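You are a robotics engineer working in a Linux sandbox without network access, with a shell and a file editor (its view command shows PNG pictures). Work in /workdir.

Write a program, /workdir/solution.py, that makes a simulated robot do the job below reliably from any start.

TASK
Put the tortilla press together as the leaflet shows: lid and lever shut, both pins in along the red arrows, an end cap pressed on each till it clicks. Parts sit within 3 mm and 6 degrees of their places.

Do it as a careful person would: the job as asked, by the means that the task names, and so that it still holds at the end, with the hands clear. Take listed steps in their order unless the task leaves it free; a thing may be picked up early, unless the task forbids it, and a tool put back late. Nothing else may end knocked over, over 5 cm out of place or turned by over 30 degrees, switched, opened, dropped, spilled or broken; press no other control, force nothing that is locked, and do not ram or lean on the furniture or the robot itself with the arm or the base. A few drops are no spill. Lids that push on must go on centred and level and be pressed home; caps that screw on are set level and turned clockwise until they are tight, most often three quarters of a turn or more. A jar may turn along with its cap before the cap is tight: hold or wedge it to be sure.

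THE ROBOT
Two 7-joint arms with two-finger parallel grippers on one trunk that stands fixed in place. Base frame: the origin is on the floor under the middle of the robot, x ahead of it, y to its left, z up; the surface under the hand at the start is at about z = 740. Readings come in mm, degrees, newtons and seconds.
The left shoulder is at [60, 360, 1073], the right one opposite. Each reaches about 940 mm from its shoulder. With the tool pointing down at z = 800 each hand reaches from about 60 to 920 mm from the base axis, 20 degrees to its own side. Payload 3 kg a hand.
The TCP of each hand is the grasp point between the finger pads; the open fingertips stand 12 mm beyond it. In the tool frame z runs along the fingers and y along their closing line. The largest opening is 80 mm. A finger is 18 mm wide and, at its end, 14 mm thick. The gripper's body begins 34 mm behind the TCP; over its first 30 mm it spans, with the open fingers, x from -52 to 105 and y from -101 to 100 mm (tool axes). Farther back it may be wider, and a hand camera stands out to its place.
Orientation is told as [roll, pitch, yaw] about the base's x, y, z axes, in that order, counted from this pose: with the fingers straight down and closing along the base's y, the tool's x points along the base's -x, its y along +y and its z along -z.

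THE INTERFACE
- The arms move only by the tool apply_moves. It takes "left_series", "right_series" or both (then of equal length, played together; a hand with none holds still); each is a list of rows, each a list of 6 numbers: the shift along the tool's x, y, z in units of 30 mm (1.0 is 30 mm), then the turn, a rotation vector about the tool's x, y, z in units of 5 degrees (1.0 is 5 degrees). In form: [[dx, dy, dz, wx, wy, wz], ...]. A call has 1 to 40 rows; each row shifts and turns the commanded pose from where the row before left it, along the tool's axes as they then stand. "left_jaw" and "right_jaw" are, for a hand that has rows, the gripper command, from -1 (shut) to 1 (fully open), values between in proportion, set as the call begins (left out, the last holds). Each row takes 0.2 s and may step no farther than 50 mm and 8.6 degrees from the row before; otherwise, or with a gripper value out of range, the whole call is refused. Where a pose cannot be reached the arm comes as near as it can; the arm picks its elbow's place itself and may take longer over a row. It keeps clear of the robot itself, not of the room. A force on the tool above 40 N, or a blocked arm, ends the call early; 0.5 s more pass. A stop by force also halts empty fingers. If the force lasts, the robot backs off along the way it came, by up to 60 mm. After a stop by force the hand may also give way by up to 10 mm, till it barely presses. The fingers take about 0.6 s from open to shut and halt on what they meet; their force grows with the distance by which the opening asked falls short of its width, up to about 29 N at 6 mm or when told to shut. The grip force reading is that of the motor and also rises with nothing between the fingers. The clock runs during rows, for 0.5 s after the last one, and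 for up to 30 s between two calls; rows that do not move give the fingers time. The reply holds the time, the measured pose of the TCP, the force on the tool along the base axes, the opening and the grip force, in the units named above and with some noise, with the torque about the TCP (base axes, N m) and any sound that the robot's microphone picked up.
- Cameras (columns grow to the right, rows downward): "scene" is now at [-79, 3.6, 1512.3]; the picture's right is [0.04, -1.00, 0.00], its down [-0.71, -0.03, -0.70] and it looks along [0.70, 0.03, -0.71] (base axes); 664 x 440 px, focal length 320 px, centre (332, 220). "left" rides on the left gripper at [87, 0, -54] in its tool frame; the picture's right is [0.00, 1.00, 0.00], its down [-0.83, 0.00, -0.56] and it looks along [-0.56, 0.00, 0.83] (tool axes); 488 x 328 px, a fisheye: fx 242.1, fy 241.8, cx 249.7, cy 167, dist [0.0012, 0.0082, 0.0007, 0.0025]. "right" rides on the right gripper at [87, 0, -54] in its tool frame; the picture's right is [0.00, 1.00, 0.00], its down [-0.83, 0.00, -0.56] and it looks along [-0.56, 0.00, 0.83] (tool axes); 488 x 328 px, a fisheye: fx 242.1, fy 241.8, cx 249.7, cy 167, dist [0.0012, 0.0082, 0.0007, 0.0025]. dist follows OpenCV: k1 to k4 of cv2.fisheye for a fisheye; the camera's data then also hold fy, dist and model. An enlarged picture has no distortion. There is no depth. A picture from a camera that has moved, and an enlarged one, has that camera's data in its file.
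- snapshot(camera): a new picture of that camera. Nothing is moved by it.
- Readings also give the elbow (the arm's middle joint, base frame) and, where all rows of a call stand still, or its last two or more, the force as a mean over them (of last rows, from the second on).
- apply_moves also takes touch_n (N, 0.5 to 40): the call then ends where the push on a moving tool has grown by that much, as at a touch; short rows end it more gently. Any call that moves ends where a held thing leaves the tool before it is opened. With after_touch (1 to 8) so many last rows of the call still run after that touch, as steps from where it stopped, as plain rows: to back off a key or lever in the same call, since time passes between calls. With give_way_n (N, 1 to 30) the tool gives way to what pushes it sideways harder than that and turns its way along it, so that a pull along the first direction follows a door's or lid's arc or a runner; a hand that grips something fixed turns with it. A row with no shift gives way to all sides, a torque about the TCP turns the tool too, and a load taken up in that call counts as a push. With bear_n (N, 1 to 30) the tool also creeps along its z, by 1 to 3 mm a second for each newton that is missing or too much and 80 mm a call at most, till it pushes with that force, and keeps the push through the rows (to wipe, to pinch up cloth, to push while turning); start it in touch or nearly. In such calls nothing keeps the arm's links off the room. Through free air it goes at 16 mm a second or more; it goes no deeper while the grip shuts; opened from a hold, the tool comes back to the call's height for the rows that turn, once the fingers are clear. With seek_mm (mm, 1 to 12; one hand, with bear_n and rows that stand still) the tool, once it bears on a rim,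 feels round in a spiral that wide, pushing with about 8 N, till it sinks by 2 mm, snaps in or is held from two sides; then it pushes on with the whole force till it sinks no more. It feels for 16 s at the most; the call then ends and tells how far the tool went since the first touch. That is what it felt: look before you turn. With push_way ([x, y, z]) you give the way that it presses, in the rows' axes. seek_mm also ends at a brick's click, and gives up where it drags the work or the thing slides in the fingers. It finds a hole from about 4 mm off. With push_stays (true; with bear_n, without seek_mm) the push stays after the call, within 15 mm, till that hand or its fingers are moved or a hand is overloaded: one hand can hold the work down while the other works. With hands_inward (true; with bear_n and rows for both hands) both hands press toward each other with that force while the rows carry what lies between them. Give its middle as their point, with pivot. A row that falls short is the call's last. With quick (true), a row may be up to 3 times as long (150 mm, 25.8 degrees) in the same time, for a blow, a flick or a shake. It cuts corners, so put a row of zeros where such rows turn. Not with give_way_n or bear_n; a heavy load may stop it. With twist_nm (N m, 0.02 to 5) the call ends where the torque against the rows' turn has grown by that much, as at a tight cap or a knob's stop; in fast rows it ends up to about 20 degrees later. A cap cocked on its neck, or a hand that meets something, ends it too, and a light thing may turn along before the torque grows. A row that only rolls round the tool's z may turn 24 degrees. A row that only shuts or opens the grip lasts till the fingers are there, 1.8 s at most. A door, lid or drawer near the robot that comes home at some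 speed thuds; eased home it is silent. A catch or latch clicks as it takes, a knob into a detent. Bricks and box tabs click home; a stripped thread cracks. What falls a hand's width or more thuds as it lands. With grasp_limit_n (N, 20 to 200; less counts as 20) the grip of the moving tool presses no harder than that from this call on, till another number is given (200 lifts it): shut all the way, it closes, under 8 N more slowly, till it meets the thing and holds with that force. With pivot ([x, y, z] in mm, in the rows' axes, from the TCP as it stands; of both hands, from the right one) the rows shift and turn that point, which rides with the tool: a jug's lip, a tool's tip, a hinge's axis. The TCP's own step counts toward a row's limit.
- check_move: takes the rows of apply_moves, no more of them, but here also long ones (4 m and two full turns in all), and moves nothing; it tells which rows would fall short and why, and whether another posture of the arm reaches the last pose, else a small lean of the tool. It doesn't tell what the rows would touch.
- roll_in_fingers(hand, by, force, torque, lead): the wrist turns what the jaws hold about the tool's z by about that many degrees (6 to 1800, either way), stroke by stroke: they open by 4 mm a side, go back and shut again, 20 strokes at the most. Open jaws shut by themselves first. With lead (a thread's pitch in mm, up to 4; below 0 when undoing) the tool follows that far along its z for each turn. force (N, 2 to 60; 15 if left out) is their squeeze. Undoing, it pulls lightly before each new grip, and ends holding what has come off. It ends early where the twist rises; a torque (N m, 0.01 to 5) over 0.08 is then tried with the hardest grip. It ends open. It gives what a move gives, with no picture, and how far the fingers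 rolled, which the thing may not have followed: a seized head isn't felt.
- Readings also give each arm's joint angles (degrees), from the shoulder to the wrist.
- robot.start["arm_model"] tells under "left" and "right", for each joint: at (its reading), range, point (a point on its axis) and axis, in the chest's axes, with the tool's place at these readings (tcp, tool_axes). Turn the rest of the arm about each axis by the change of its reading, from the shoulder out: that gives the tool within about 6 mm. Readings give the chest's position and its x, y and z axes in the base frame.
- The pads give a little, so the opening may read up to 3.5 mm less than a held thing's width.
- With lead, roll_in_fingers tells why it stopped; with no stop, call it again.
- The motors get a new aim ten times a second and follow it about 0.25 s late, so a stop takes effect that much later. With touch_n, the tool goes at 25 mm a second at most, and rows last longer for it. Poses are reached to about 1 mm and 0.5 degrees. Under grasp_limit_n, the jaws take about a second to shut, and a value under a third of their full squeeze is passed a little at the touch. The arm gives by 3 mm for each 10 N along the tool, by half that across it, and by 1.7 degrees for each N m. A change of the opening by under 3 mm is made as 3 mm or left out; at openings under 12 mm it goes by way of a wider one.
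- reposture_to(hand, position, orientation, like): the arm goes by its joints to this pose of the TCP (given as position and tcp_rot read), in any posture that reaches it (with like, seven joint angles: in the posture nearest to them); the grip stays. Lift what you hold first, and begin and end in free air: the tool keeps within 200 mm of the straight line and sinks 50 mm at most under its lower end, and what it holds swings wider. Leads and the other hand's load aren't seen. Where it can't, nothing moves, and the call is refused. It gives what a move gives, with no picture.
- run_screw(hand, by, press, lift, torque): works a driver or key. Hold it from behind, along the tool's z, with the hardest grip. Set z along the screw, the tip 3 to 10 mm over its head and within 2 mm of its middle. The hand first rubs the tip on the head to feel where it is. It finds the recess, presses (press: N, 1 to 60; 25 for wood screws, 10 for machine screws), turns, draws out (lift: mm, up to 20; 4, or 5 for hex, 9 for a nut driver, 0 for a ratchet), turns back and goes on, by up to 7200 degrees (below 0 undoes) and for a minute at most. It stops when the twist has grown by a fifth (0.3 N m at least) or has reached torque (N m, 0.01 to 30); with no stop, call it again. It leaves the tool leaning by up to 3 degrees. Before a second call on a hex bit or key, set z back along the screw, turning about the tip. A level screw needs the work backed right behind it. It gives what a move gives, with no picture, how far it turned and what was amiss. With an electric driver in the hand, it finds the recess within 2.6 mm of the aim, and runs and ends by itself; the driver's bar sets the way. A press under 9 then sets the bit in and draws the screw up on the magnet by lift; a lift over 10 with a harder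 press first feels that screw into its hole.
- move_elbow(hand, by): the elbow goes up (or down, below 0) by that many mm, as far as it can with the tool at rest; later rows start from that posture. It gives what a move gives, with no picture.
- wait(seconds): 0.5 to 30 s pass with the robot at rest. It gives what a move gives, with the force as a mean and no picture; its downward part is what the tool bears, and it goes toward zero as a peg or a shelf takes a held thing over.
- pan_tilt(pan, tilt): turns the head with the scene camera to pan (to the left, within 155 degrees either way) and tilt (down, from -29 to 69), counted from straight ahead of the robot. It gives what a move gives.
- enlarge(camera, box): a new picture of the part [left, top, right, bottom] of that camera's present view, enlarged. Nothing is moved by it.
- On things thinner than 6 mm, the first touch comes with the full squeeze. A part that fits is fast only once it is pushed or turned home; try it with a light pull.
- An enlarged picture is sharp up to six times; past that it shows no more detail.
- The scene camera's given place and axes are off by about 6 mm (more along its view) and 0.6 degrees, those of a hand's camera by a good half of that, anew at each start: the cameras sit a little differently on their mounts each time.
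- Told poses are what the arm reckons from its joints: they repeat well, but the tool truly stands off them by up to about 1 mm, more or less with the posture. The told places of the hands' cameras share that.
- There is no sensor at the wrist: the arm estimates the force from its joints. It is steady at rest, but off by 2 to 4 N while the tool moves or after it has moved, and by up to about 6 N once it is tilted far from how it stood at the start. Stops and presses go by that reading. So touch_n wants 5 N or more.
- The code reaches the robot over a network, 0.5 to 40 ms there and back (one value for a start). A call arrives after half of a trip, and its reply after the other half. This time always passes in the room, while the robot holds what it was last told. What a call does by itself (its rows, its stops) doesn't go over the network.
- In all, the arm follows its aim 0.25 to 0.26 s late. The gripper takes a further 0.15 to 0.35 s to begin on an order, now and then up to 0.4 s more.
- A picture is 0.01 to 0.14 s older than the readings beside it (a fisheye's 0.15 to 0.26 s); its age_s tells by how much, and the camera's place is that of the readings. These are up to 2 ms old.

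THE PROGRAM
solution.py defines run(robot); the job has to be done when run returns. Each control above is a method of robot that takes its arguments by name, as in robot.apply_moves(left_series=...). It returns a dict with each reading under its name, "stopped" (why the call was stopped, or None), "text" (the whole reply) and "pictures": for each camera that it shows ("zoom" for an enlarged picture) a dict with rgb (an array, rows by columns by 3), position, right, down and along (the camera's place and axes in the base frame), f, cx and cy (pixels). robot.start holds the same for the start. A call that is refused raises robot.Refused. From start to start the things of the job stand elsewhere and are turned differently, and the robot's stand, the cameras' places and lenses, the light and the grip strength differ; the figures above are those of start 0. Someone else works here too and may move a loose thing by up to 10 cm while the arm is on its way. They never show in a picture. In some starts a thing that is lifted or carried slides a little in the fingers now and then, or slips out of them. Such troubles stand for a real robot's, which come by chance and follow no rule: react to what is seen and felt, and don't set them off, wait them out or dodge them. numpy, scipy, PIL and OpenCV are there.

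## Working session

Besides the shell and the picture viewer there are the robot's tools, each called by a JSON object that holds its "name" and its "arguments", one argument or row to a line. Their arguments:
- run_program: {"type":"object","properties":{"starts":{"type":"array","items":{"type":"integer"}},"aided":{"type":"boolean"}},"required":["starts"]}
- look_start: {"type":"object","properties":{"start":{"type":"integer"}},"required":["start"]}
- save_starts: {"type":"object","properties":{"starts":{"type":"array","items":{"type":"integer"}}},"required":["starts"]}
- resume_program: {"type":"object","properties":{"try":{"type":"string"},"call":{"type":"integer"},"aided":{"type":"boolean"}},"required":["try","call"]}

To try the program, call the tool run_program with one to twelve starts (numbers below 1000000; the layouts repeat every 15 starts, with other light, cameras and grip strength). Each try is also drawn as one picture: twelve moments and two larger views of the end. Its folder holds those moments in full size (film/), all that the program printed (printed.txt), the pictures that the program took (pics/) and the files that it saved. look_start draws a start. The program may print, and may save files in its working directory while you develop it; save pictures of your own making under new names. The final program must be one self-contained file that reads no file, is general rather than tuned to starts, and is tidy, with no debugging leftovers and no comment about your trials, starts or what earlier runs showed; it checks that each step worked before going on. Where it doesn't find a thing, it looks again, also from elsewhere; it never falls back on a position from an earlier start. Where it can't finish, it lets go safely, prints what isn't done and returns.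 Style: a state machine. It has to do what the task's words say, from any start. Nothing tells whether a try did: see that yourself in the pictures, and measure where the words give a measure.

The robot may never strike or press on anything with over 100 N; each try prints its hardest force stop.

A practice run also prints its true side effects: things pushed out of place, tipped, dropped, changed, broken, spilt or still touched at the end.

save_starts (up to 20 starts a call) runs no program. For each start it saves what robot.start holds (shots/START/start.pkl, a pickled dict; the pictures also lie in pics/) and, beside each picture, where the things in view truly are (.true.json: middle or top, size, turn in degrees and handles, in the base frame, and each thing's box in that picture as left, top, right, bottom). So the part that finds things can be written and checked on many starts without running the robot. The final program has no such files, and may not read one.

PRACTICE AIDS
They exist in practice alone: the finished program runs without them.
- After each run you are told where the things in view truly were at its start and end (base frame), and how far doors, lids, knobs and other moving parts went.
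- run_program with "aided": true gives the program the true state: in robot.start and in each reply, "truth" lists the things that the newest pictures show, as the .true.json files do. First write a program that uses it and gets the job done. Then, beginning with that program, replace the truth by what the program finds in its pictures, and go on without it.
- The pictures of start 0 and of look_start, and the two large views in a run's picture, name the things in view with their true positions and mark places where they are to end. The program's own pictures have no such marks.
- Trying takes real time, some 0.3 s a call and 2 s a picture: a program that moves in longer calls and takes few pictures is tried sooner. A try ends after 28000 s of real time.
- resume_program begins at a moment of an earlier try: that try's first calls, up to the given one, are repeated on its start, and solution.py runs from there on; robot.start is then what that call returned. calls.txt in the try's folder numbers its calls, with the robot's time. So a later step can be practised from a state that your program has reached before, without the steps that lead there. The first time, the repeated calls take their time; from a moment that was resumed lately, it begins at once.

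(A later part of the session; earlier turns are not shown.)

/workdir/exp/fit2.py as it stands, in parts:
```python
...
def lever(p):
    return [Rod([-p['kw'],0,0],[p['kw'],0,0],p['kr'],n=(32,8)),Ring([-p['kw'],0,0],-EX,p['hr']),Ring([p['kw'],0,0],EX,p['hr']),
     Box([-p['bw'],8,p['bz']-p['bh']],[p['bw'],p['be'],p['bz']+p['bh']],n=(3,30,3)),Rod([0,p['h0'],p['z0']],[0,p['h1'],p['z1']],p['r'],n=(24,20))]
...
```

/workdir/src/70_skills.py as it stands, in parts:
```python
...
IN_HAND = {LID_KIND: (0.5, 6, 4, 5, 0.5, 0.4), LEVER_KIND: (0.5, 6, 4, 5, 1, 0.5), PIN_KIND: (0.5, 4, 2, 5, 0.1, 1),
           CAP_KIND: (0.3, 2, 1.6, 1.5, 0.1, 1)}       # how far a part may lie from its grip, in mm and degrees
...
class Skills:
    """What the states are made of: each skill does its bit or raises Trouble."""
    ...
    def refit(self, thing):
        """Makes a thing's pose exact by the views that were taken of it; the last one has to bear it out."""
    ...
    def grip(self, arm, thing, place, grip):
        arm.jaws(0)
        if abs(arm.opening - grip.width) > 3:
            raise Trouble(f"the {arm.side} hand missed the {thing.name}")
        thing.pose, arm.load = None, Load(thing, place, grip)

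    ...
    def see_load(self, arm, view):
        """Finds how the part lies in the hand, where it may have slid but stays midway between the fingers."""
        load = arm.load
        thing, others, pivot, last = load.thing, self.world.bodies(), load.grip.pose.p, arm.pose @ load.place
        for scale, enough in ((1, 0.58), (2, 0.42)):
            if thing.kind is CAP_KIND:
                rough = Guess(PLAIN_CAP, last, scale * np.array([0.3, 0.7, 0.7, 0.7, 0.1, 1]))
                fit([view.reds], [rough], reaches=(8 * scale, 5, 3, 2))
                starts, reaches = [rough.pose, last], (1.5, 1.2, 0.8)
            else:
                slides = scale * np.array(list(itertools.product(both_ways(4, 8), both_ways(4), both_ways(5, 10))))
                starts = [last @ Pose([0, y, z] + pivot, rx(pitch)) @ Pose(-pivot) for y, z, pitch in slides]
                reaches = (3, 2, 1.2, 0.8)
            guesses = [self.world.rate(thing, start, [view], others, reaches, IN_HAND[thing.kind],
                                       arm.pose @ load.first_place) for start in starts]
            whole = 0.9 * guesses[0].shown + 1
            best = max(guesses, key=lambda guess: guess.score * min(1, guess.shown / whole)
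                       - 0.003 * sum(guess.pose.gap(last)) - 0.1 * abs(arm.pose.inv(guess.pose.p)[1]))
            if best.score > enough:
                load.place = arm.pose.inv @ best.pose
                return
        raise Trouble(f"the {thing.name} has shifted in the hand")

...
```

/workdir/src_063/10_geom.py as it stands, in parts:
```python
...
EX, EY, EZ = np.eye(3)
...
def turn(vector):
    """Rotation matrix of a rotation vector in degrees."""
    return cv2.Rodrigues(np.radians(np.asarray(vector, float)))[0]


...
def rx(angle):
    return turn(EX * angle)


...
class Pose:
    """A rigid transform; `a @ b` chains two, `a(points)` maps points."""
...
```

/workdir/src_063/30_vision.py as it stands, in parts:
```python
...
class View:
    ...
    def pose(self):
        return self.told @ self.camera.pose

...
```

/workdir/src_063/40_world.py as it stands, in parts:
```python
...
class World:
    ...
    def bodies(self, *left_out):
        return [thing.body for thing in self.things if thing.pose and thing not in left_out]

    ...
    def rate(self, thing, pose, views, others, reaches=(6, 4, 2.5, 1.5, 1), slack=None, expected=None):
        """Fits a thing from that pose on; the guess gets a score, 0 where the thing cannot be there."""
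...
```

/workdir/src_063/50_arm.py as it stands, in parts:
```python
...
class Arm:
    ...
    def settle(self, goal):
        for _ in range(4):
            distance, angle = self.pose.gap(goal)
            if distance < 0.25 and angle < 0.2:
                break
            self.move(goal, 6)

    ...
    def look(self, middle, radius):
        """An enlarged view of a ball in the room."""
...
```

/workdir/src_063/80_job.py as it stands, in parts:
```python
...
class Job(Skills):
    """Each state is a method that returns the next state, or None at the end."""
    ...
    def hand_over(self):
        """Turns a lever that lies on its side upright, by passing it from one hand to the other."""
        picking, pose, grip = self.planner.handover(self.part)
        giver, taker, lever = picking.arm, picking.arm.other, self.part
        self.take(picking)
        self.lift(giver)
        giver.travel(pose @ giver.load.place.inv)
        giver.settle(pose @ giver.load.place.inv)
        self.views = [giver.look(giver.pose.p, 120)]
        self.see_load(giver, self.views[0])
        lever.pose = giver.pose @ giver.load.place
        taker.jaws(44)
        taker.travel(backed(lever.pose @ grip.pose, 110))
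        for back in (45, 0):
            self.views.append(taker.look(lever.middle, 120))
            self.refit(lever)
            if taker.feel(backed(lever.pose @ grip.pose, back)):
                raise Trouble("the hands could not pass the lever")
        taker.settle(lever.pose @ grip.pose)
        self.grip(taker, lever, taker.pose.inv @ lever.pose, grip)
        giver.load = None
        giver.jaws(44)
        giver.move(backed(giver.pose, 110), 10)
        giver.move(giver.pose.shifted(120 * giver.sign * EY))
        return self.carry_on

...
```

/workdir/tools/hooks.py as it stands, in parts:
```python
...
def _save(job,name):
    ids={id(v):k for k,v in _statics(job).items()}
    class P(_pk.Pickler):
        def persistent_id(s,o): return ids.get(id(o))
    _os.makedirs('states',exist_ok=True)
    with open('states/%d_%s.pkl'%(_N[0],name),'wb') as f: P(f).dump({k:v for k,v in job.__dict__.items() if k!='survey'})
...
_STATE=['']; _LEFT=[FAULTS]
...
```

View /workdir/v/a.png

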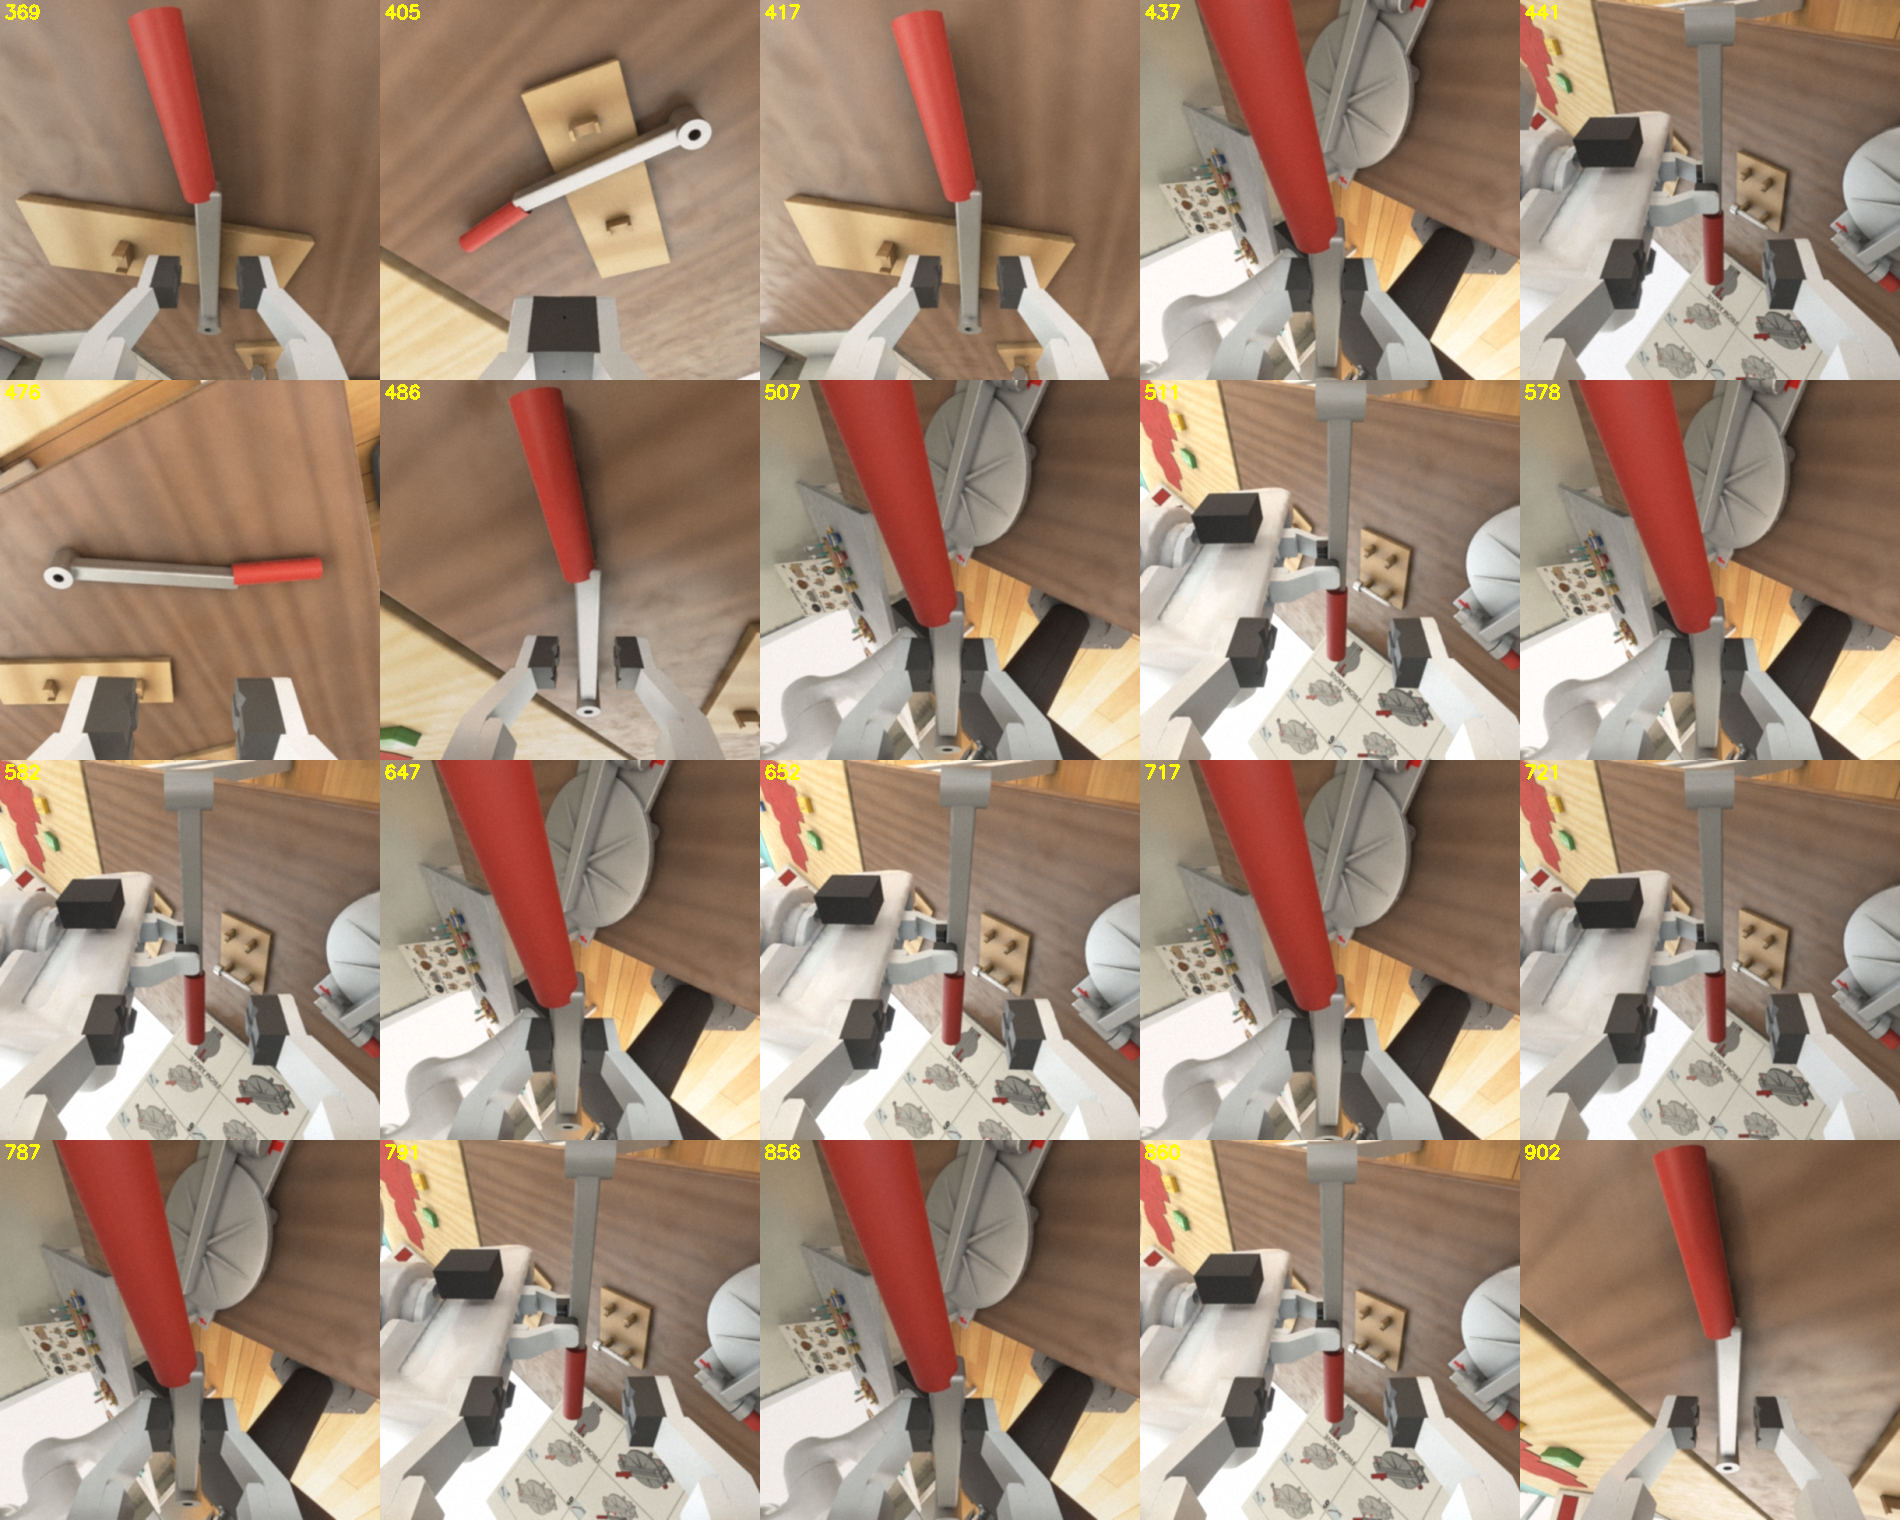

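```bash
cd /workdir && sed -n '1,288p' src/30_vision.py
```

```text
# ---------------------------------------------------------------- vision

class Camera:
    """How a camera's true place and focal length differ from the told ones."""

    def __init__(self, shift, tilt):
        self.pose, self.zoom = Pose(), 1.0
        self.slack = np.repeat([shift, tilt], 3)


def told_pose(picture):
    u, _, vt = np.linalg.svd(np.column_stack([picture["right"], picture["down"], picture["along"]]))
    return Pose(picture["position"], u @ vt)


def stitched(tiles):
    """One picture out of several enlargements that were taken from the same place."""
    f = float(np.median([tile["f"] for tile in tiles]))
    spans = np.array([(np.array([[0, 0], tile["rgb"].shape[1::-1]]) - [tile["cx"], tile["cy"]]) * f / tile["f"]
                      for tile in tiles])
    centre = -spans[:, 0].min(0)
    size = tuple(int(n) for n in spans[:, 1].max(0) + centre)
    total = np.zeros((size[1], size[0], 4), np.float32)
    for tile, span in zip(tiles, spans):
        rows, columns = (np.minimum(np.arange(n), np.arange(n)[::-1]) + 0.01 for n in tile["rgb"].shape[:2])
        weight = np.outer(rows, columns)[..., None]
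        scale = f / tile["f"]
        shift = span[0] + centre + (scale - 1) / 2
        total += cv2.warpAffine(np.dstack([tile["rgb"] * weight, weight]).astype(np.float32),
                                np.array([[scale, 0, shift[0]], [0, scale, shift[1]]]), size)
    covered = total[..., 3] > 0
    rgb = total[..., :3] / np.maximum(total[..., 3:], 1e-9)
    rgb[~covered] = np.median(rgb[covered], axis=0)
    return dict(tiles[0], rgb=rgb.round().astype(np.uint8), f=f, cx=centre[0], cy=centre[1])


class View:
    """An undistorted picture; `hands` lists the (shape, pose) of grippers that may hide things in it."""

    def __init__(self, picture, camera, hands=()):
        self.rgb, self.camera, self.hands = picture["rgb"], camera, list(hands)
        self.told, self.told_f = told_pose(picture), picture["f"]
        self.centre = np.array([picture["cx"], picture["cy"]]) - 0.5
        self.size = np.array(self.rgb.shape[1::-1])
        self.image = cv2.GaussianBlur(np.log(self.rgb.astype(np.float32) + 25), (0, 0), 1.0)

    @property
    def pose(self):
        return self.told @ self.camera.pose

    @property
    def f(self):
        return self.told_f * self.camera.zoom

    def redness(self):
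        excess = self.image[..., 0] - self.image[..., 1:].max(2)
        return np.clip((excess - 0.38) / 0.2, 0, 1)

    def reds(self):
        """This view with no edges but those round what is red."""
        view = copy.copy(self)
        view.image = np.dstack([self.redness / 2] * 2)
        return view

    def project(self, points):
        seen = self.pose.inv(points)
        return self.centre + self.f * seen[:, :2] / np.maximum(seen[:, 2:], 1.0)

    def shows(self, points, blockers=()):
        pixels = self.project(points)
        shown = ((pixels > 3) & (pixels < self.size - 4)).all(1)
        eye = self.pose.p
        for shape, pose in [*blockers, *self.hands]:
            rays, middle = unit(points - eye), pose(shape.middle) - eye
            near = np.flatnonzero(shown & (np.linalg.norm(np.cross(rays, middle), axis=1) < shape.radius))
            if len(near):
                shown[near] = ~shape.hides(pose.inv(points[near]), pose.inv(eye))
        return shown

    def sample(self, image, pixels):
        pixels = pixels.astype(np.float32)
        return cv2.remap(image, pixels[..., 0], pixels[..., 1], cv2.INTER_LINEAR, borderMode=cv2.BORDER_REPLICATE)

    def edges_near(self, pixels, normals, reach):
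        """Offset and sharpness (0 to 1) of the three clearest edges within `reach` pixels along each normal."""
        offsets = np.arange(-reach - 2, reach + 3)
        lines = pixels[:, None] + offsets[:, None] * normals[:, None]
        beside = 2 * normals[:, None, ::-1] * [1, -1]
        colours = sum(self.sample(self.image, lines + k * beside) for k in (-1, 0, 1)) / 3
        slope = np.linalg.norm(colours[:, 2:] - colours[:, :-2], axis=2) / 2
        before, here, after = slope[:, :-2], slope[:, 1:-1], slope[:, 2:]
        peaks = np.where((here > before) & (here >= after), here, 0)
        fraction = np.clip(0.5 * (before - after) / np.minimum(before - 2 * here + after, -1e-9), -0.5, 0.5)
        best = np.argsort(-peaks, axis=1)[:, :3]
        strength = np.take_along_axis(peaks, best, 1) ** 2
        return offsets[2:-2][best] + np.take_along_axis(fraction, best, 1), strength / (strength + 0.04 ** 2)

    def colour_fit(self, shape, pose, blockers, if_hidden):
        """How far (0 to 1) the picture is red where a shape is."""
        skin, red = shape.skin
        points = pose(skin[red])
        points = points[self.shows(points, blockers)]
        if len(points) <= 0.3 * red.sum():
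            return if_hidden if red.any() else 1.0
        return min(1.0, self.sample(self.redness, self.project(points)[None]).mean() / 0.5)

    def shows_hole(self, centre, axis, radius):
        """Whether a round face is clearly darker in its middle than at its rim."""
        inner, rim = (self.sample(self.image, self.project(circle(centre, axis, share * radius))[None])[..., 0]
                      for share in (0.33, 0.8))
        return np.median(rim) - np.percentile(inner, 20) > 0.22

    def unexplained(self, known):
        """A mask of the picture: 0 on the known (shape, pose) pairs, 1 elsewhere."""
        mask = np.ones(self.rgb.shape[:2], np.float32)
        for shape, pose in known:
            for solid in shape.solids:
                if self.pose.inv(pose(solid.corners))[:, 2].min() > 10:
                    cv2.fillConvexPoly(mask, cv2.convexHull(self.project(pose(solid.corners)).astype(np.int32)), 0)
        return cv2.erode(mask, np.ones((5, 5)))

    def plan_maps(self, corner, cells, cell, z, mask):
        """The plane at height z seen from above: eight maps of edges by their direction, then one of red."""
        fine = cell / 2
        to_camera = self.pose.inv
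        lens = np.array([[self.f, 0, self.centre[0]], [0, self.f, self.centre[1]], [0, 0, 1]])
        warp = lens @ np.column_stack([fine * to_camera.R[:, :2], to_camera([*corner, z])])
        step = fine * self.f / max(to_camera([*(corner + cells * fine), z])[2], 30.0)
        image = cv2.GaussianBlur(self.image, (0, 0), 0.4 * step) if step > 1.5 else self.image
        plan, red, mask = (cv2.warpPerspective(source, warp, tuple(int(n) for n in 2 * cells), borderMode=border,
                                               flags=cv2.INTER_LINEAR | cv2.WARP_INVERSE_MAP)
                           for source, border in ((image, cv2.BORDER_REPLICATE), (self.redness, cv2.BORDER_CONSTANT),
                                                  (mask, cv2.BORDER_CONSTANT)))
        gx, gy = (cv2.Sobel(plan, -1, *order, scale=1 / 8) for order in ((1, 0), (0, 1)))
        cosine, sine = (gx * gx - gy * gy).sum(2), (2 * gx * gy).sum(2)
        power = np.hypot(cosine, sine) + 1e-9
        sharpness = mask * power / (power + 0.05 ** 2)
        maps = []
        for angle in np.arange(8) * np.pi / 4:
            agreement = np.maximum((cosine * math.cos(angle) + sine * math.sin(angle)) / power, 0)
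            maps.append(cv2.blur(cv2.dilate(sharpness * agreement ** 2, np.ones((3, 3))), (3, 3))[::2, ::2])
        maps = [maps[k] - 0.4 * maps[k - 4] for k in range(8)]
        return maps + [np.ascontiguousarray((red * mask)[::2, ::2])]


def likeness(view, shape, lies, middle, half, cell, known):
    """For each lie, a map of how well the view shows the shape at the places within `half` cells of `middle`."""
    border = math.ceil((shape.radius + norm(shape.middle) + 30) / cell)
    corner = middle[:2] - (half + border) * cell
    wide, high = 2 * half + 1
    eye = view.pose.p
    mask = view.unexplained([*known, *view.hands])
    maps = functools.lru_cache(maxsize=None)(lambda z: view.plan_maps(corner, 2 * (half + border) + 1, cell, z, mask))
    skin, red = shape.skin
    reds = skin[red][np.linspace(0, red.sum() - 1, 24).astype(int)] if red.any() else skin[:0]
    for lie in lies:
        pose = Pose([*middle[:2], lie.p[2]], lie.R)
        points, ways, weights = shape.outline(pose.inv(eye))
        order = np.searchsorted(np.cumsum(weights), (np.arange(64) + 0.5) / 64 * weights.sum())
        points, ways = pose(points[order]), ways[order] @ pose.R.T
        sights = (points - eye) / (points - eye)[:, 2:]
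        ways = ways - ways[:, 2:] * sights
        kinds = np.round(np.arctan2(ways[:, 0], -ways[:, 1]) * 8 / np.pi).astype(int) % 8
        points, kinds = np.vstack([points, pose(reds)]), np.r_[kinds, np.full(len(reds), 8)]
        levels = np.round(points[:, 2] / (8 * cell)) * 8 * cell
        points = eye + (points - eye) * ((levels - eye[2]) / (points[:, 2] - eye[2]))[:, None]
        places = np.clip(np.round((points[:, :2] - middle[:2]) / cell).astype(int) + border, 0, 2 * border)
        score = np.zeros((high, wide), np.float32)
        for level, kind, (i, j) in zip(levels, kinds, places):
            score += maps(level)[kind][j:j + high, i:i + wide]
        yield score / len(kinds)


def search(views, shape, lies, middle, reach, cell, known=(), count=3):
    """The likeliest poses of a shape, best first.

    Each lie gives a height and an orientation; it is tried at all places within `reach` (x, y) of `middle`.
    """
    half = np.ceil(np.broadcast_to(reach, 2) / cell).astype(int)
    best, which = np.full(2 * half[::-1] + 1, -1, np.float32), np.zeros(2 * half[::-1] + 1, int)
    for index, scores in enumerate(zip(*(likeness(view, shape, lies, middle, half, cell, known) for view in views))):
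        score = sum(scores) / len(views)
        which[score > best] = index
        best = np.maximum(best, score)
    found = []
    apart = max(1, round(0.25 * shape.radius / cell))
    for _ in range(count):
        j, i = np.unravel_index(np.argmax(best), best.shape)
        if best[j, i] <= 0:
            break
        lie = lies[which[j, i]]
        found.append((float(best[j, i]), Pose([*(middle[:2] + ([i, j] - half) * cell), lie.p[2]], lie.R)))
        best[max(0, j - apart):j + apart + 1, max(0, i - apart):i + apart + 1] = -1
    return found


class Guess:
    """A shape at a pose; `slack` tells how far it may be from the expected one, in mm and degrees along its axes."""

    def __init__(self, shape, pose, slack, views=None, expected=None, focus=(0, math.inf)):
        self.shape, self.pose, self.slack, self.views = shape, pose, np.array(slack, float), views
        self.expected = expected or pose
        self.focus = focus      # centre and radius of the piece of the shape that counts
        self.support = 0.0      # the share of its visible outline that lies on edges of the pictures
        self.shown = 0.0        # the length of that outline in mm
        self.score = 0.0        # how sure it is that the thing is there


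class Match:
    """The outline of a guess in a view, and the edges of the picture near it; lengths are in mm."""

    def __init__(self, view, guess, blockers, reach):
        self.view, self.guess = view, guess
        camera = view.pose
        points, ways, weights = guess.shape.outline(guess.pose.inv(camera.p))
        counted = np.linalg.norm(points - guess.focus[0], axis=1) < guess.focus[1]
        points, ways = guess.pose(points), ways @ guess.pose.R.T
        self.normals = np.cross(unit(points - camera.p), ways)
        shown = counted & view.shows(points, blockers) & (np.linalg.norm(self.normals, axis=1) > 0.3)
        self.points, self.normals, self.weights = points[shown], unit(self.normals[shown]), weights[shown]
        if shown.any():
            pixels = view.project(self.points)
            across = unit((view.project(self.points + 0.1 * ways[shown]) - pixels)[:, ::-1] * [1, -1])
            rate = ((view.project(self.points + 0.1 * self.normals) - pixels) * across).sum(1)[:, None] / 0.1
            self.pixel = float(np.median(1 / np.abs(rate)))
            self.reach = max(reach, 2.5 * self.pixel)
            offsets, self.sharpness = view.edges_near(pixels, across, math.ceil(self.reach / self.pixel))
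            self.offsets = offsets / rate

    def leverage(self, frame):
        """How the outline moves along its normals as the frame shifts and turns along its own axes."""
        turning = np.radians(np.cross(self.points - frame.p, self.normals))
        return np.hstack([self.normals @ frame.R, turning @ frame.R])

    def pull(self, moved, width):
        """Where each point is drawn to and how firmly, once the outline has moved that far."""
        shares = self.sharpness * np.exp(-0.5 * ((self.offsets - moved[:, None]) / width) ** 2)
        total = shares.sum(1)
        return (shares * self.offsets).sum(1) / (total + 1e-9), self.weights * total / (total + 0.15)

    def support(self):
        tolerance = 0.45 + 0.9 * self.pixel
        return self.weights @ (self.sharpness * np.exp(-0.5 * (self.offsets / tolerance) ** 2)).max(1)


def fit(views, guesses, blockers=(), cameras=(), reaches=(6, 4, 2.5, 1.5, 1)):
    """Moves the guesses, and the listed cameras, till the outlines lie on the edges in the views."""
    bodies = [*guesses, *cameras]
    starts = [guess.expected for guess in guesses] + [camera.pose for camera in cameras]
    columns = {body: slice(6 * k, 6 * k + 6) for k, body in enumerate(bodies)}
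    stiffness = 1 / np.concatenate([body.slack for body in bodies]) ** 2

    def matches(reach):
        every = (Match(view, guess, [*blockers, *((g.shape, g.pose) for g in guesses
                                                  if g is not guess and view in (g.views or views))], reach)
                 for guess in guesses for view in guess.views or views)
        return [match for match in every if len(match.points)]

    for reach in reaches:
        found = matches(reach)
        slopes = [np.zeros((len(match.points), len(stiffness))) for match in found]
        for match, slope in zip(found, slopes):
            slope[:, columns[match.guess]] = match.leverage(match.guess.pose)
            if match.view.camera in columns:
                slope[:, columns[match.view.camera]] = -match.leverage(match.view.pose)
        strain = np.concatenate([np.r_[(start.inv @ body.pose).p, turn_vector(start.R.T @ body.pose.R)]
                                 for start, body in zip(starts, bodies)])
        step = np.zeros(len(stiffness))
        for share in (0.5, 0.4, 0.33, 0.33):
            matrix, force = np.diag(stiffness), -stiffness * strain
            for match, slope in zip(found, slopes):
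                goal, weights = match.pull(slope @ step, share * match.reach)
                weights = weights / (0.4 ** 2 + match.pixel ** 2 + (0.2 * match.reach) ** 2)
                matrix = matrix + slope.T @ (weights[:, None] * slope)
                force = force + slope.T @ (weights * goal)
            step = np.linalg.solve(matrix, force)
        for body in bodies:
            body.pose = body.pose @ Pose(step[columns[body]][:3], turn(step[columns[body]][3:]))
    found = matches(reaches[-1])
    for guess in guesses:
        own = [match for match in found if match.guess is guess]
        weight = sum(match.weights.sum() for match in own)
        guess.shown = weight * guess.shape.spacing
        guess.support = sum(match.support() for match in own) / max(weight, 1e-9)
```

```bash
cd /workdir && python3 - <<'E'
import sys; sys.path.insert(0,'tools'); from ed import sub
sub('src/70_skills.py','''        thing, others, pivot, last = load.thing, self.world.bodies(), load.grip.pose.p, arm.pose @ load.place
''','''        thing, others, pivot, last = load.thing, self.world.bodies(load.thing), load.grip.pose.p, arm.pose @ load.place
        across = load.grip.pose.R[:, 1]         # the line on which the fingers close, in the part's axes
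        slack = np.array(IN_HAND[thing.kind])[[2, 1, 0, 5, 4, 3] if abs(across[2]) > 0.7 else slice(6)]
''')
sub('src/70_skills.py','''                starts = [last @ Pose([0, y, z] + pivot, rx(pitch)) @ Pose(-pivot) for y, z, pitch in slides]
''','''                starts = [last @ Pose(pivot + y * EY + z * np.cross(across, EY), turn(pitch * across)) @ Pose(-pivot)
                          for y, z, pitch in slides]
''')
sub('src/70_skills.py','''            guesses = [self.world.rate(thing, start, [view], others, reaches, IN_HAND[thing.kind],
                                       arm.pose @ load.first_place) for start in starts]
''','''            guesses = [self.world.rate(thing, start, [view], others, reaches, slack, arm.pose @ load.first_place)
                       for start in starts]
''')
sub('src/80_job.py','''        giver.settle(pose @ giver.load.place.inv)
        self.views = [giver.look(giver.pose.p, 120)]
        self.see_load(giver, self.views[0])
        lever.pose = giver.pose @ giver.load.place
''','''        giver.settle(pose @ giver.load.place.inv)
        lever.pose = giver.pose @ giver.load.place
''')
sub('src/80_job.py','''            self.views.append(taker.look(lever.middle, 120))
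            self.refit(lever)
''','''            self.see_load(giver, taker.look(lever.middle, 120))
            lever.pose = giver.pose @ giver.load.place
''')
E
cat > tools/handtest.py <<'E'
_sl0=Skills.see_load
def _sl1(self,arm,v):
    if _STATE[0]=='hand_over':
        self.probe=(arm.side,v,dict(_TRUTH)); _save(self,'probe'); del self.probe
    return _sl0(self,arm,v)
Skills.see_load=_sl1
_plan=Job.plan
def _pl(self): return None if self.world.done>3 or self.setbacks>5 else _plan(self)
_pl.__name__='plan'; Job.plan=_pl
E
tools/build.sh tools/handtest.py
```

```text
2359 solution.py
```

{"name": "run_program", "arguments": {
  "starts": [273,258,168,183,198,3,33,48,63,78,93,108],
  "aided": true
}}

```text
start 273: the program ran to its end; ended at 647 s after 409 calls; force stops 1, the hardest at 40 N; side effects: none; picture: runs/066_start273/film.png
truly, at the start (base frame, mm): press base middle [784.0, 144.0, 776.0], turned -97.0 degrees; press lid middle [809.0, 424.0, 753.0], turned 158.0 degrees; press lever middle [801.0, -328.0, 755.0], turned -37.0 degrees; hinge pin middle [720.0, -69.0, 770.0], turned 2.0 degrees; hinge pin middle [790.0, -66.0, 770.0], turned 2.0 degrees; end cap middle [570.0, 332.0, 769.0], turned 173.0 degrees; end cap middle [562.0, 272.0, 769.0], turned 173.0 degrees; lever rest middle [830.0, -312.0, 751.0], turned -113.0 degrees; pin rest middle [754.0, -70.0, 755.0], turned -88.0 degrees; cap rest middle [567.0, 302.0, 751.0], turned -97.0 degrees
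truly, at the end (base frame, mm): press base middle [629.0, 133.0, 776.0], turned -109.0 degrees; press lid middle [644.0, 128.0, 781.0], turned -109.0 degrees; press lever middle [631.0, 132.0, 808.0], turned -109.0 degrees; hinge pin middle [723.0, 101.0, 782.0], turned -19.0 degrees; hinge pin middle [790.0, -66.0, 770.0], turned 2.0 degrees; end cap middle [569.0, 331.0, 769.0], turned 172.0 degrees; end cap middle [734.0, 132.0, 782.0], turned 161.0 degrees; cap rest middle [566.0, 302.0, 751.0], turned -98.0 degrees
Setback: the lid is not where it was seen.
Not done: pin of the lever, cap of the lever.

start 258: the program ran to its end; ended at 618 s after 385 calls; force stops 1, the hardest at 40 N; side effects: none; picture: runs/066_start258/film.png
truly, at the start (base frame, mm): press base middle [784.0, 143.0, 776.0], turned -97.0 degrees; press lid middle [809.0, 424.0, 753.0], turned 158.0 degrees; press lever middle [801.0, -329.0, 755.0], turned -37.0 degrees; hinge pin middle [720.0, -69.0, 770.0], turned 2.0 degrees; hinge pin middle [790.0, -66.0, 770.0], turned 2.0 degrees; end cap middle [570.0, 331.0, 769.0], turned 173.0 degrees; end cap middle [562.0, 272.0, 769.0], turned 173.0 degrees; cap rest middle [567.0, 301.0, 751.0], turned -97.0 degrees; pin rest middle [754.0, -70.0, 755.0], turned -88.0 degrees
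truly, at the end (base frame, mm): press base middle [628.0, 133.0, 776.0], turned -109.0 degrees; press lid middle [642.0, 128.0, 781.0], turned -109.0 degrees; press lever middle [630.0, 132.0, 808.0], turned -109.0 degrees; hinge pin middle [721.0, 101.0, 782.0], turned -19.0 degrees; hinge pin middle [790.0, -66.0, 770.0], turned 2.0 degrees; end cap middle [570.0, 331.0, 769.0], turned 173.0 degrees; end cap middle [732.0, 132.0, 782.0], turned 161.0 degrees; cap rest middle [567.0, 301.0, 751.0], turned -97.0 degrees
Not done: pin of the lever, cap of the lever.

start 168: the program ran to its end; ended at 627 s after 386 calls; force stops 0; side effects: none; picture: runs/066_start168/film.png
truly, at the start (base frame, mm): press base middle [784.0, 144.0, 776.0], turned -97.0 degrees; press lid middle [809.0, 424.0, 753.0], turned 158.0 degrees; press lever middle [801.0, -328.0, 755.0], turned -37.0 degrees; hinge pin middle [720.0, -69.0, 770.0], turned 2.0 degrees; hinge pin middle [790.0, -66.0, 770.0], turned 2.0 degrees; end cap middle [570.0, 332.0, 769.0], turned 173.0 degrees; end cap middle [562.0, 272.0, 769.0], turned 173.0 degrees; lever rest middle [830.0, -312.0, 751.0], turned -113.0 degrees; pin rest middle [754.0, -70.0, 755.0], turned -88.0 degrees; cap rest middle [567.0, 302.0, 751.0], turned -97.0 degrees
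truly, at the end (base frame, mm): press base middle [628.0, 132.0, 776.0], turned -109.0 degrees; press lid middle [643.0, 128.0, 781.0], turned -109.0 degrees; press lever middle [631.0, 132.0, 808.0], turned -109.0 degrees; hinge pin middle [721.0, 100.0, 782.0], turned -19.0 degrees; hinge pin middle [790.0, -66.0, 770.0], turned 2.0 degrees; end cap middle [569.0, 332.0, 769.0], turned 172.0 degrees; end cap middle [732.0, 131.0, 782.0], turned 159.0 degrees; cap rest middle [565.0, 302.0, 751.0], turned -98.0 degrees
Not done: pin of the lever, cap of the lever.

start 183: the program ran to its end; ended at 624 s after 366 calls; force stops 0; side effects: none; picture: runs/066_start183/film.png
truly, at the start (base frame, mm): press base middle [784.0, 143.0, 776.0], turned -97.0 degrees; press lid middle [809.0, 424.0, 753.0], turned 158.0 degrees; press lever middle [801.0, -329.0, 755.0], turned -37.0 degrees; hinge pin middle [720.0, -69.0, 770.0], turned 2.0 degrees; hinge pin middle [790.0, -66.0, 770.0], turned 2.0 degrees; end cap middle [570.0, 331.0, 769.0], turned 173.0 degrees; end cap middle [562.0, 272.0, 769.0], turned 173.0 degrees; cap rest middle [567.0, 301.0, 751.0], turned -97.0 degrees; pin rest middle [754.0, -70.0, 755.0], turned -88.0 degrees
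truly, at the end (base frame, mm): press base middle [629.0, 133.0, 776.0], turned -109.0 degrees; press lid middle [644.0, 128.0, 781.0], turned -109.0 degrees; press lever middle [631.0, 133.0, 808.0], turned -109.0 degrees; hinge pin middle [723.0, 101.0, 782.0], turned -19.0 degrees; hinge pin middle [790.0, -66.0, 770.0], turned 2.0 degrees; end cap middle [570.0, 331.0, 769.0], turned 173.0 degrees; end cap middle [734.0, 132.0, 782.0], turned 161.0 degrees; cap rest middle [567.0, 301.0, 751.0], turned -97.0 degrees
Not done: pin of the lever, cap of the lever.

start 198: the program ran to its end; ended at 628 s after 388 calls; force stops 0; side effects: none; picture: runs/066_start198/film.png
truly, at the start (base frame, mm): press base middle [784.0, 143.0, 776.0], turned -97.0 degrees; press lid middle [809.0, 424.0, 753.0], turned 158.0 degrees; press lever middle [801.0, -329.0, 755.0], turned -37.0 degrees; hinge pin middle [720.0, -69.0, 770.0], turned 2.0 degrees; hinge pin middle [790.0, -66.0, 770.0], turned 2.0 degrees; end cap middle [570.0, 331.0, 769.0], turned 173.0 degrees; end cap middle [562.0, 272.0, 769.0], turned 173.0 degrees; cap rest middle [567.0, 301.0, 751.0], turned -97.0 degrees
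truly, at the end (base frame, mm): press base middle [629.0, 133.0, 776.0], turned -109.0 degrees; press lid middle [643.0, 128.0, 781.0], turned -109.0 degrees; press lever middle [630.0, 132.0, 808.0], turned -109.0 degrees; hinge pin middle [722.0, 102.0, 782.0], turned -19.0 degrees; hinge pin middle [790.0, -66.0, 770.0], turned 2.0 degrees; end cap middle [570.0, 331.0, 769.0], turned 173.0 degrees; end cap middle [733.0, 133.0, 782.0], turned 161.0 degrees; cap rest middle [567.0, 301.0, 751.0], turned -97.0 degrees
Not done: pin of the lever, cap of the lever.

start 3: the program ran to its end; ended at 648 s after 383 calls; force stops 0; side effects: none; picture: runs/066_start3/film.png
truly, at the start (base frame, mm): press base middle [784.0, 143.0, 776.0], turned -97.0 degrees; press lid middle [809.0, 424.0, 753.0], turned 158.0 degrees; press lever middle [801.0, -329.0, 755.0], turned -37.0 degrees; hinge pin middle [720.0, -69.0, 770.0], turned 2.0 degrees; hinge pin middle [790.0, -66.0, 770.0], turned 2.0 degrees; end cap middle [570.0, 331.0, 769.0], turned 173.0 degrees; end cap middle [562.0, 272.0, 769.0], turned 173.0 degrees; cap rest middle [567.0, 301.0, 751.0], turned -97.0 degrees; pin rest middle [754.0, -70.0, 755.0], turned -88.0 degrees; lever rest middle [830.0, -312.0, 751.0], turned -113.0 degrees
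truly, at the end (base frame, mm): press base middle [629.0, 133.0, 776.0], turned -109.0 degrees; press lid middle [644.0, 129.0, 781.0], turned -111.0 degrees; press lever middle [630.0, 133.0, 808.0], turned -109.0 degrees; hinge pin middle [722.0, 101.0, 782.0], turned -20.0 degrees; hinge pin middle [791.0, -66.0, 770.0], turned 3.0 degrees; end cap middle [570.0, 331.0, 769.0], turned 173.0 degrees; end cap middle [733.0, 132.0, 782.0], turned 161.0 degrees; cap rest middle [567.0, 301.0, 751.0], turned -97.0 degrees
Not done: pin of the lever, cap of the lever.

start 33: the program ran to its end; ended at 617 s after 375 calls; force stops 0; side effects: none; picture: runs/066_start33/film.png
truly, at the start (base frame, mm): press base middle [784.0, 144.0, 776.0], turned -97.0 degrees; press lid middle [809.0, 424.0, 753.0], turned 158.0 degrees; press lever middle [801.0, -328.0, 755.0], turned -37.0 degrees; hinge pin middle [720.0, -69.0, 770.0], turned 2.0 degrees; hinge pin middle [790.0, -66.0, 770.0], turned 2.0 degrees; end cap middle [570.0, 332.0, 769.0], turned 173.0 degrees; end cap middle [562.0, 272.0, 769.0], turned 173.0 degrees; cap rest middle [567.0, 302.0, 751.0], turned -97.0 degrees; pin rest middle [754.0, -70.0, 755.0], turned -88.0 degrees; lever rest middle [830.0, -312.0, 751.0], turned -113.0 degrees
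truly, at the end (base frame, mm): press base middle [627.0, 133.0, 776.0], turned -109.0 degrees; press lid middle [642.0, 128.0, 781.0], turned -109.0 degrees; press lever middle [630.0, 132.0, 808.0], turned -109.0 degrees; hinge pin middle [721.0, 101.0, 782.0], turned -19.0 degrees; hinge pin middle [790.0, -66.0, 770.0], turned 2.0 degrees; end cap middle [570.0, 332.0, 769.0], turned 173.0 degrees; end cap middle [732.0, 132.0, 782.0], turned -18.0 degrees; cap rest middle [567.0, 302.0, 751.0], turned -97.0 degrees
Not done: pin of the lever, cap of the lever.

start 48: the program ran to its end; ended at 619 s after 386 calls; force stops 0; side effects: none; picture: runs/066_start48/film.png
truly, at the start (base frame, mm): press base middle [784.0, 144.0, 776.0], turned -97.0 degrees; press lid middle [809.0, 424.0, 753.0], turned 158.0 degrees; press lever middle [801.0, -328.0, 755.0], turned -37.0 degrees; hinge pin middle [720.0, -69.0, 770.0], turned 2.0 degrees; hinge pin middle [790.0, -66.0, 770.0], turned 2.0 degrees; end cap middle [570.0, 332.0, 769.0], turned 173.0 degrees; end cap middle [562.0, 272.0, 769.0], turned 173.0 degrees; cap rest middle [567.0, 302.0, 751.0], turned -97.0 degrees; pin rest middle [754.0, -70.0, 755.0], turned -88.0 degrees
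truly, at the end (base frame, mm): press base middle [629.0, 132.0, 776.0], turned -110.0 degrees; press lid middle [643.0, 127.0, 781.0], turned -110.0 degrees; press lever middle [630.0, 131.0, 808.0], turned -110.0 degrees; hinge pin middle [722.0, 99.0, 782.0], turned -20.0 degrees; hinge pin middle [791.0, -66.0, 770.0], turned 3.0 degrees; end cap middle [570.0, 332.0, 769.0], turned 173.0 degrees; end cap middle [733.0, 130.0, 782.0], turned 160.0 degrees; cap rest middle [567.0, 302.0, 751.0], turned -97.0 degrees
Not done: pin of the lever, cap of the lever.

start 63: the program ran to its end; ended at 618 s after 388 calls; force stops 0; side effects: none; picture: runs/066_start63/film.png
truly, at the start (base frame, mm): press base middle [784.0, 144.0, 776.0], turned -97.0 degrees; press lid middle [809.0, 424.0, 753.0], turned 158.0 degrees; press lever middle [801.0, -328.0, 755.0], turned -37.0 degrees; hinge pin middle [720.0, -69.0, 770.0], turned 2.0 degrees; hinge pin middle [790.0, -66.0, 770.0], turned 2.0 degrees; end cap middle [570.0, 332.0, 769.0], turned 173.0 degrees; end cap middle [562.0, 272.0, 769.0], turned 173.0 degrees; cap rest middle [567.0, 302.0, 751.0], turned -97.0 degrees; pin rest middle [754.0, -70.0, 755.0], turned -88.0 degrees; lever rest middle [830.0, -312.0, 751.0], turned -113.0 degrees
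truly, at the end (base frame, mm): press base middle [629.0, 133.0, 776.0], turned -109.0 degrees; press lid middle [644.0, 128.0, 781.0], turned -109.0 degrees; press lever middle [632.0, 131.0, 808.0], turned -109.0 degrees; hinge pin middle [723.0, 101.0, 782.0], turned -19.0 degrees; hinge pin middle [790.0, -66.0, 770.0], turned 2.0 degrees; end cap middle [569.0, 331.0, 769.0], turned 172.0 degrees; end cap middle [733.0, 132.0, 782.0], turned 161.0 degrees; cap rest middle [566.0, 302.0, 751.0], turned -97.0 degrees
Not done: pin of the lever, cap of the lever.

start 78: the program ran to its end; ended at 618 s after 384 calls; force stops 0; side effects: none; picture: runs/066_start78/film.png
truly, at the start (base frame, mm): press base middle [784.0, 143.0, 776.0], turned -97.0 degrees; press lid middle [809.0, 424.0, 753.0], turned 158.0 degrees; press lever middle [801.0, -329.0, 755.0], turned -37.0 degrees; hinge pin middle [720.0, -69.0, 770.0], turned 2.0 degrees; hinge pin middle [790.0, -66.0, 770.0], turned 2.0 degrees; end cap middle [570.0, 331.0, 769.0], turned 173.0 degrees; end cap middle [562.0, 272.0, 769.0], turned 173.0 degrees; cap rest middle [567.0, 301.0, 751.0], turned -97.0 degrees; pin rest middle [754.0, -70.0, 755.0], turned -88.0 degrees
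truly, at the end (base frame, mm): press base middle [629.0, 132.0, 776.0], turned -109.0 degrees; press lid middle [644.0, 127.0, 781.0], turned -109.0 degrees; press lever middle [631.0, 131.0, 808.0], turned -109.0 degrees; hinge pin middle [723.0, 100.0, 782.0], turned -19.0 degrees; hinge pin middle [791.0, -66.0, 770.0], turned 2.0 degrees; end cap middle [569.0, 331.0, 769.0], turned 172.0 degrees; end cap middle [734.0, 131.0, 782.0], turned 159.0 degrees; cap rest middle [566.0, 302.0, 751.0], turned -98.0 degrees
Not done: pin of the lever, cap of the lever.

start 93: the program ran to its end; ended at 675 s after 431 calls; force stops 0; side effects: none; picture: runs/066_start93/film.png
truly, at the start (base frame, mm): press base middle [784.0, 143.0, 776.0], turned -97.0 degrees; press lid middle [809.0, 424.0, 753.0], turned 158.0 degrees; press lever middle [801.0, -329.0, 755.0], turned -37.0 degrees; hinge pin middle [720.0, -69.0, 770.0], turned 2.0 degrees; hinge pin middle [790.0, -66.0, 770.0], turned 2.0 degrees; end cap middle [570.0, 331.0, 769.0], turned 173.0 degrees; end cap middle [562.0, 272.0, 769.0], turned 173.0 degrees; cap rest middle [567.0, 301.0, 751.0], turned -97.0 degrees; pin rest middle [754.0, -70.0, 755.0], turned -88.0 degrees; lever rest middle [830.0, -312.0, 751.0], turned -113.0 degrees
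truly, at the end (base frame, mm): press base middle [630.0, 134.0, 776.0], turned -109.0 degrees; press lid middle [644.0, 128.0, 781.0], turned -109.0 degrees; press lever middle [632.0, 133.0, 808.0], turned -110.0 degrees; hinge pin middle [723.0, 101.0, 782.0], turned -19.0 degrees; hinge pin middle [790.0, -66.0, 770.0], turned 3.0 degrees; end cap middle [570.0, 331.0, 769.0], turned 173.0 degrees; end cap middle [734.0, 133.0, 782.0], turned 161.0 degrees; cap rest middle [567.0, 301.0, 751.0], turned -97.0 degrees
Setback: the lid slipped out of the left hand.
Not done: pin of the lever, cap of the lever.

start 108: the program ran to its end; ended at 623 s after 384 calls; force stops 1, the hardest at 40 N; side effects: none; picture: runs/066_start108/film.png
truly, at the start (base frame, mm): press base middle [784.0, 144.0, 776.0], turned -97.0 degrees; press lid middle [809.0, 424.0, 753.0], turned 158.0 degrees; press lever middle [801.0, -328.0, 755.0], turned -37.0 degrees; hinge pin middle [720.0, -69.0, 770.0], turned 2.0 degrees; hinge pin middle [790.0, -66.0, 770.0], turned 2.0 degrees; end cap middle [570.0, 332.0, 769.0], turned 173.0 degrees; end cap middle [562.0, 272.0, 769.0], turned 173.0 degrees; cap rest middle [567.0, 302.0, 751.0], turned -97.0 degrees; pin rest middle [754.0, -70.0, 755.0], turned -88.0 degrees; lever rest middle [830.0, -312.0, 751.0], turned -113.0 degrees
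truly, at the end (base frame, mm): press base middle [628.0, 132.0, 776.0], turned -110.0 degrees; press lid middle [643.0, 127.0, 781.0], turned -109.0 degrees; press lever middle [630.0, 131.0, 808.0], turned -110.0 degrees; hinge pin middle [722.0, 99.0, 782.0], turned -20.0 degrees; hinge pin middle [790.0, -66.0, 770.0], turned 2.0 degrees; end cap middle [570.0, 332.0, 769.0], turned 173.0 degrees; end cap middle [733.0, 130.0, 782.0], turned -19.0 degrees; cap rest middle [567.0, 302.0, 751.0], turned -97.0 degrees
Not done: pin of the lever, cap of the lever.
```

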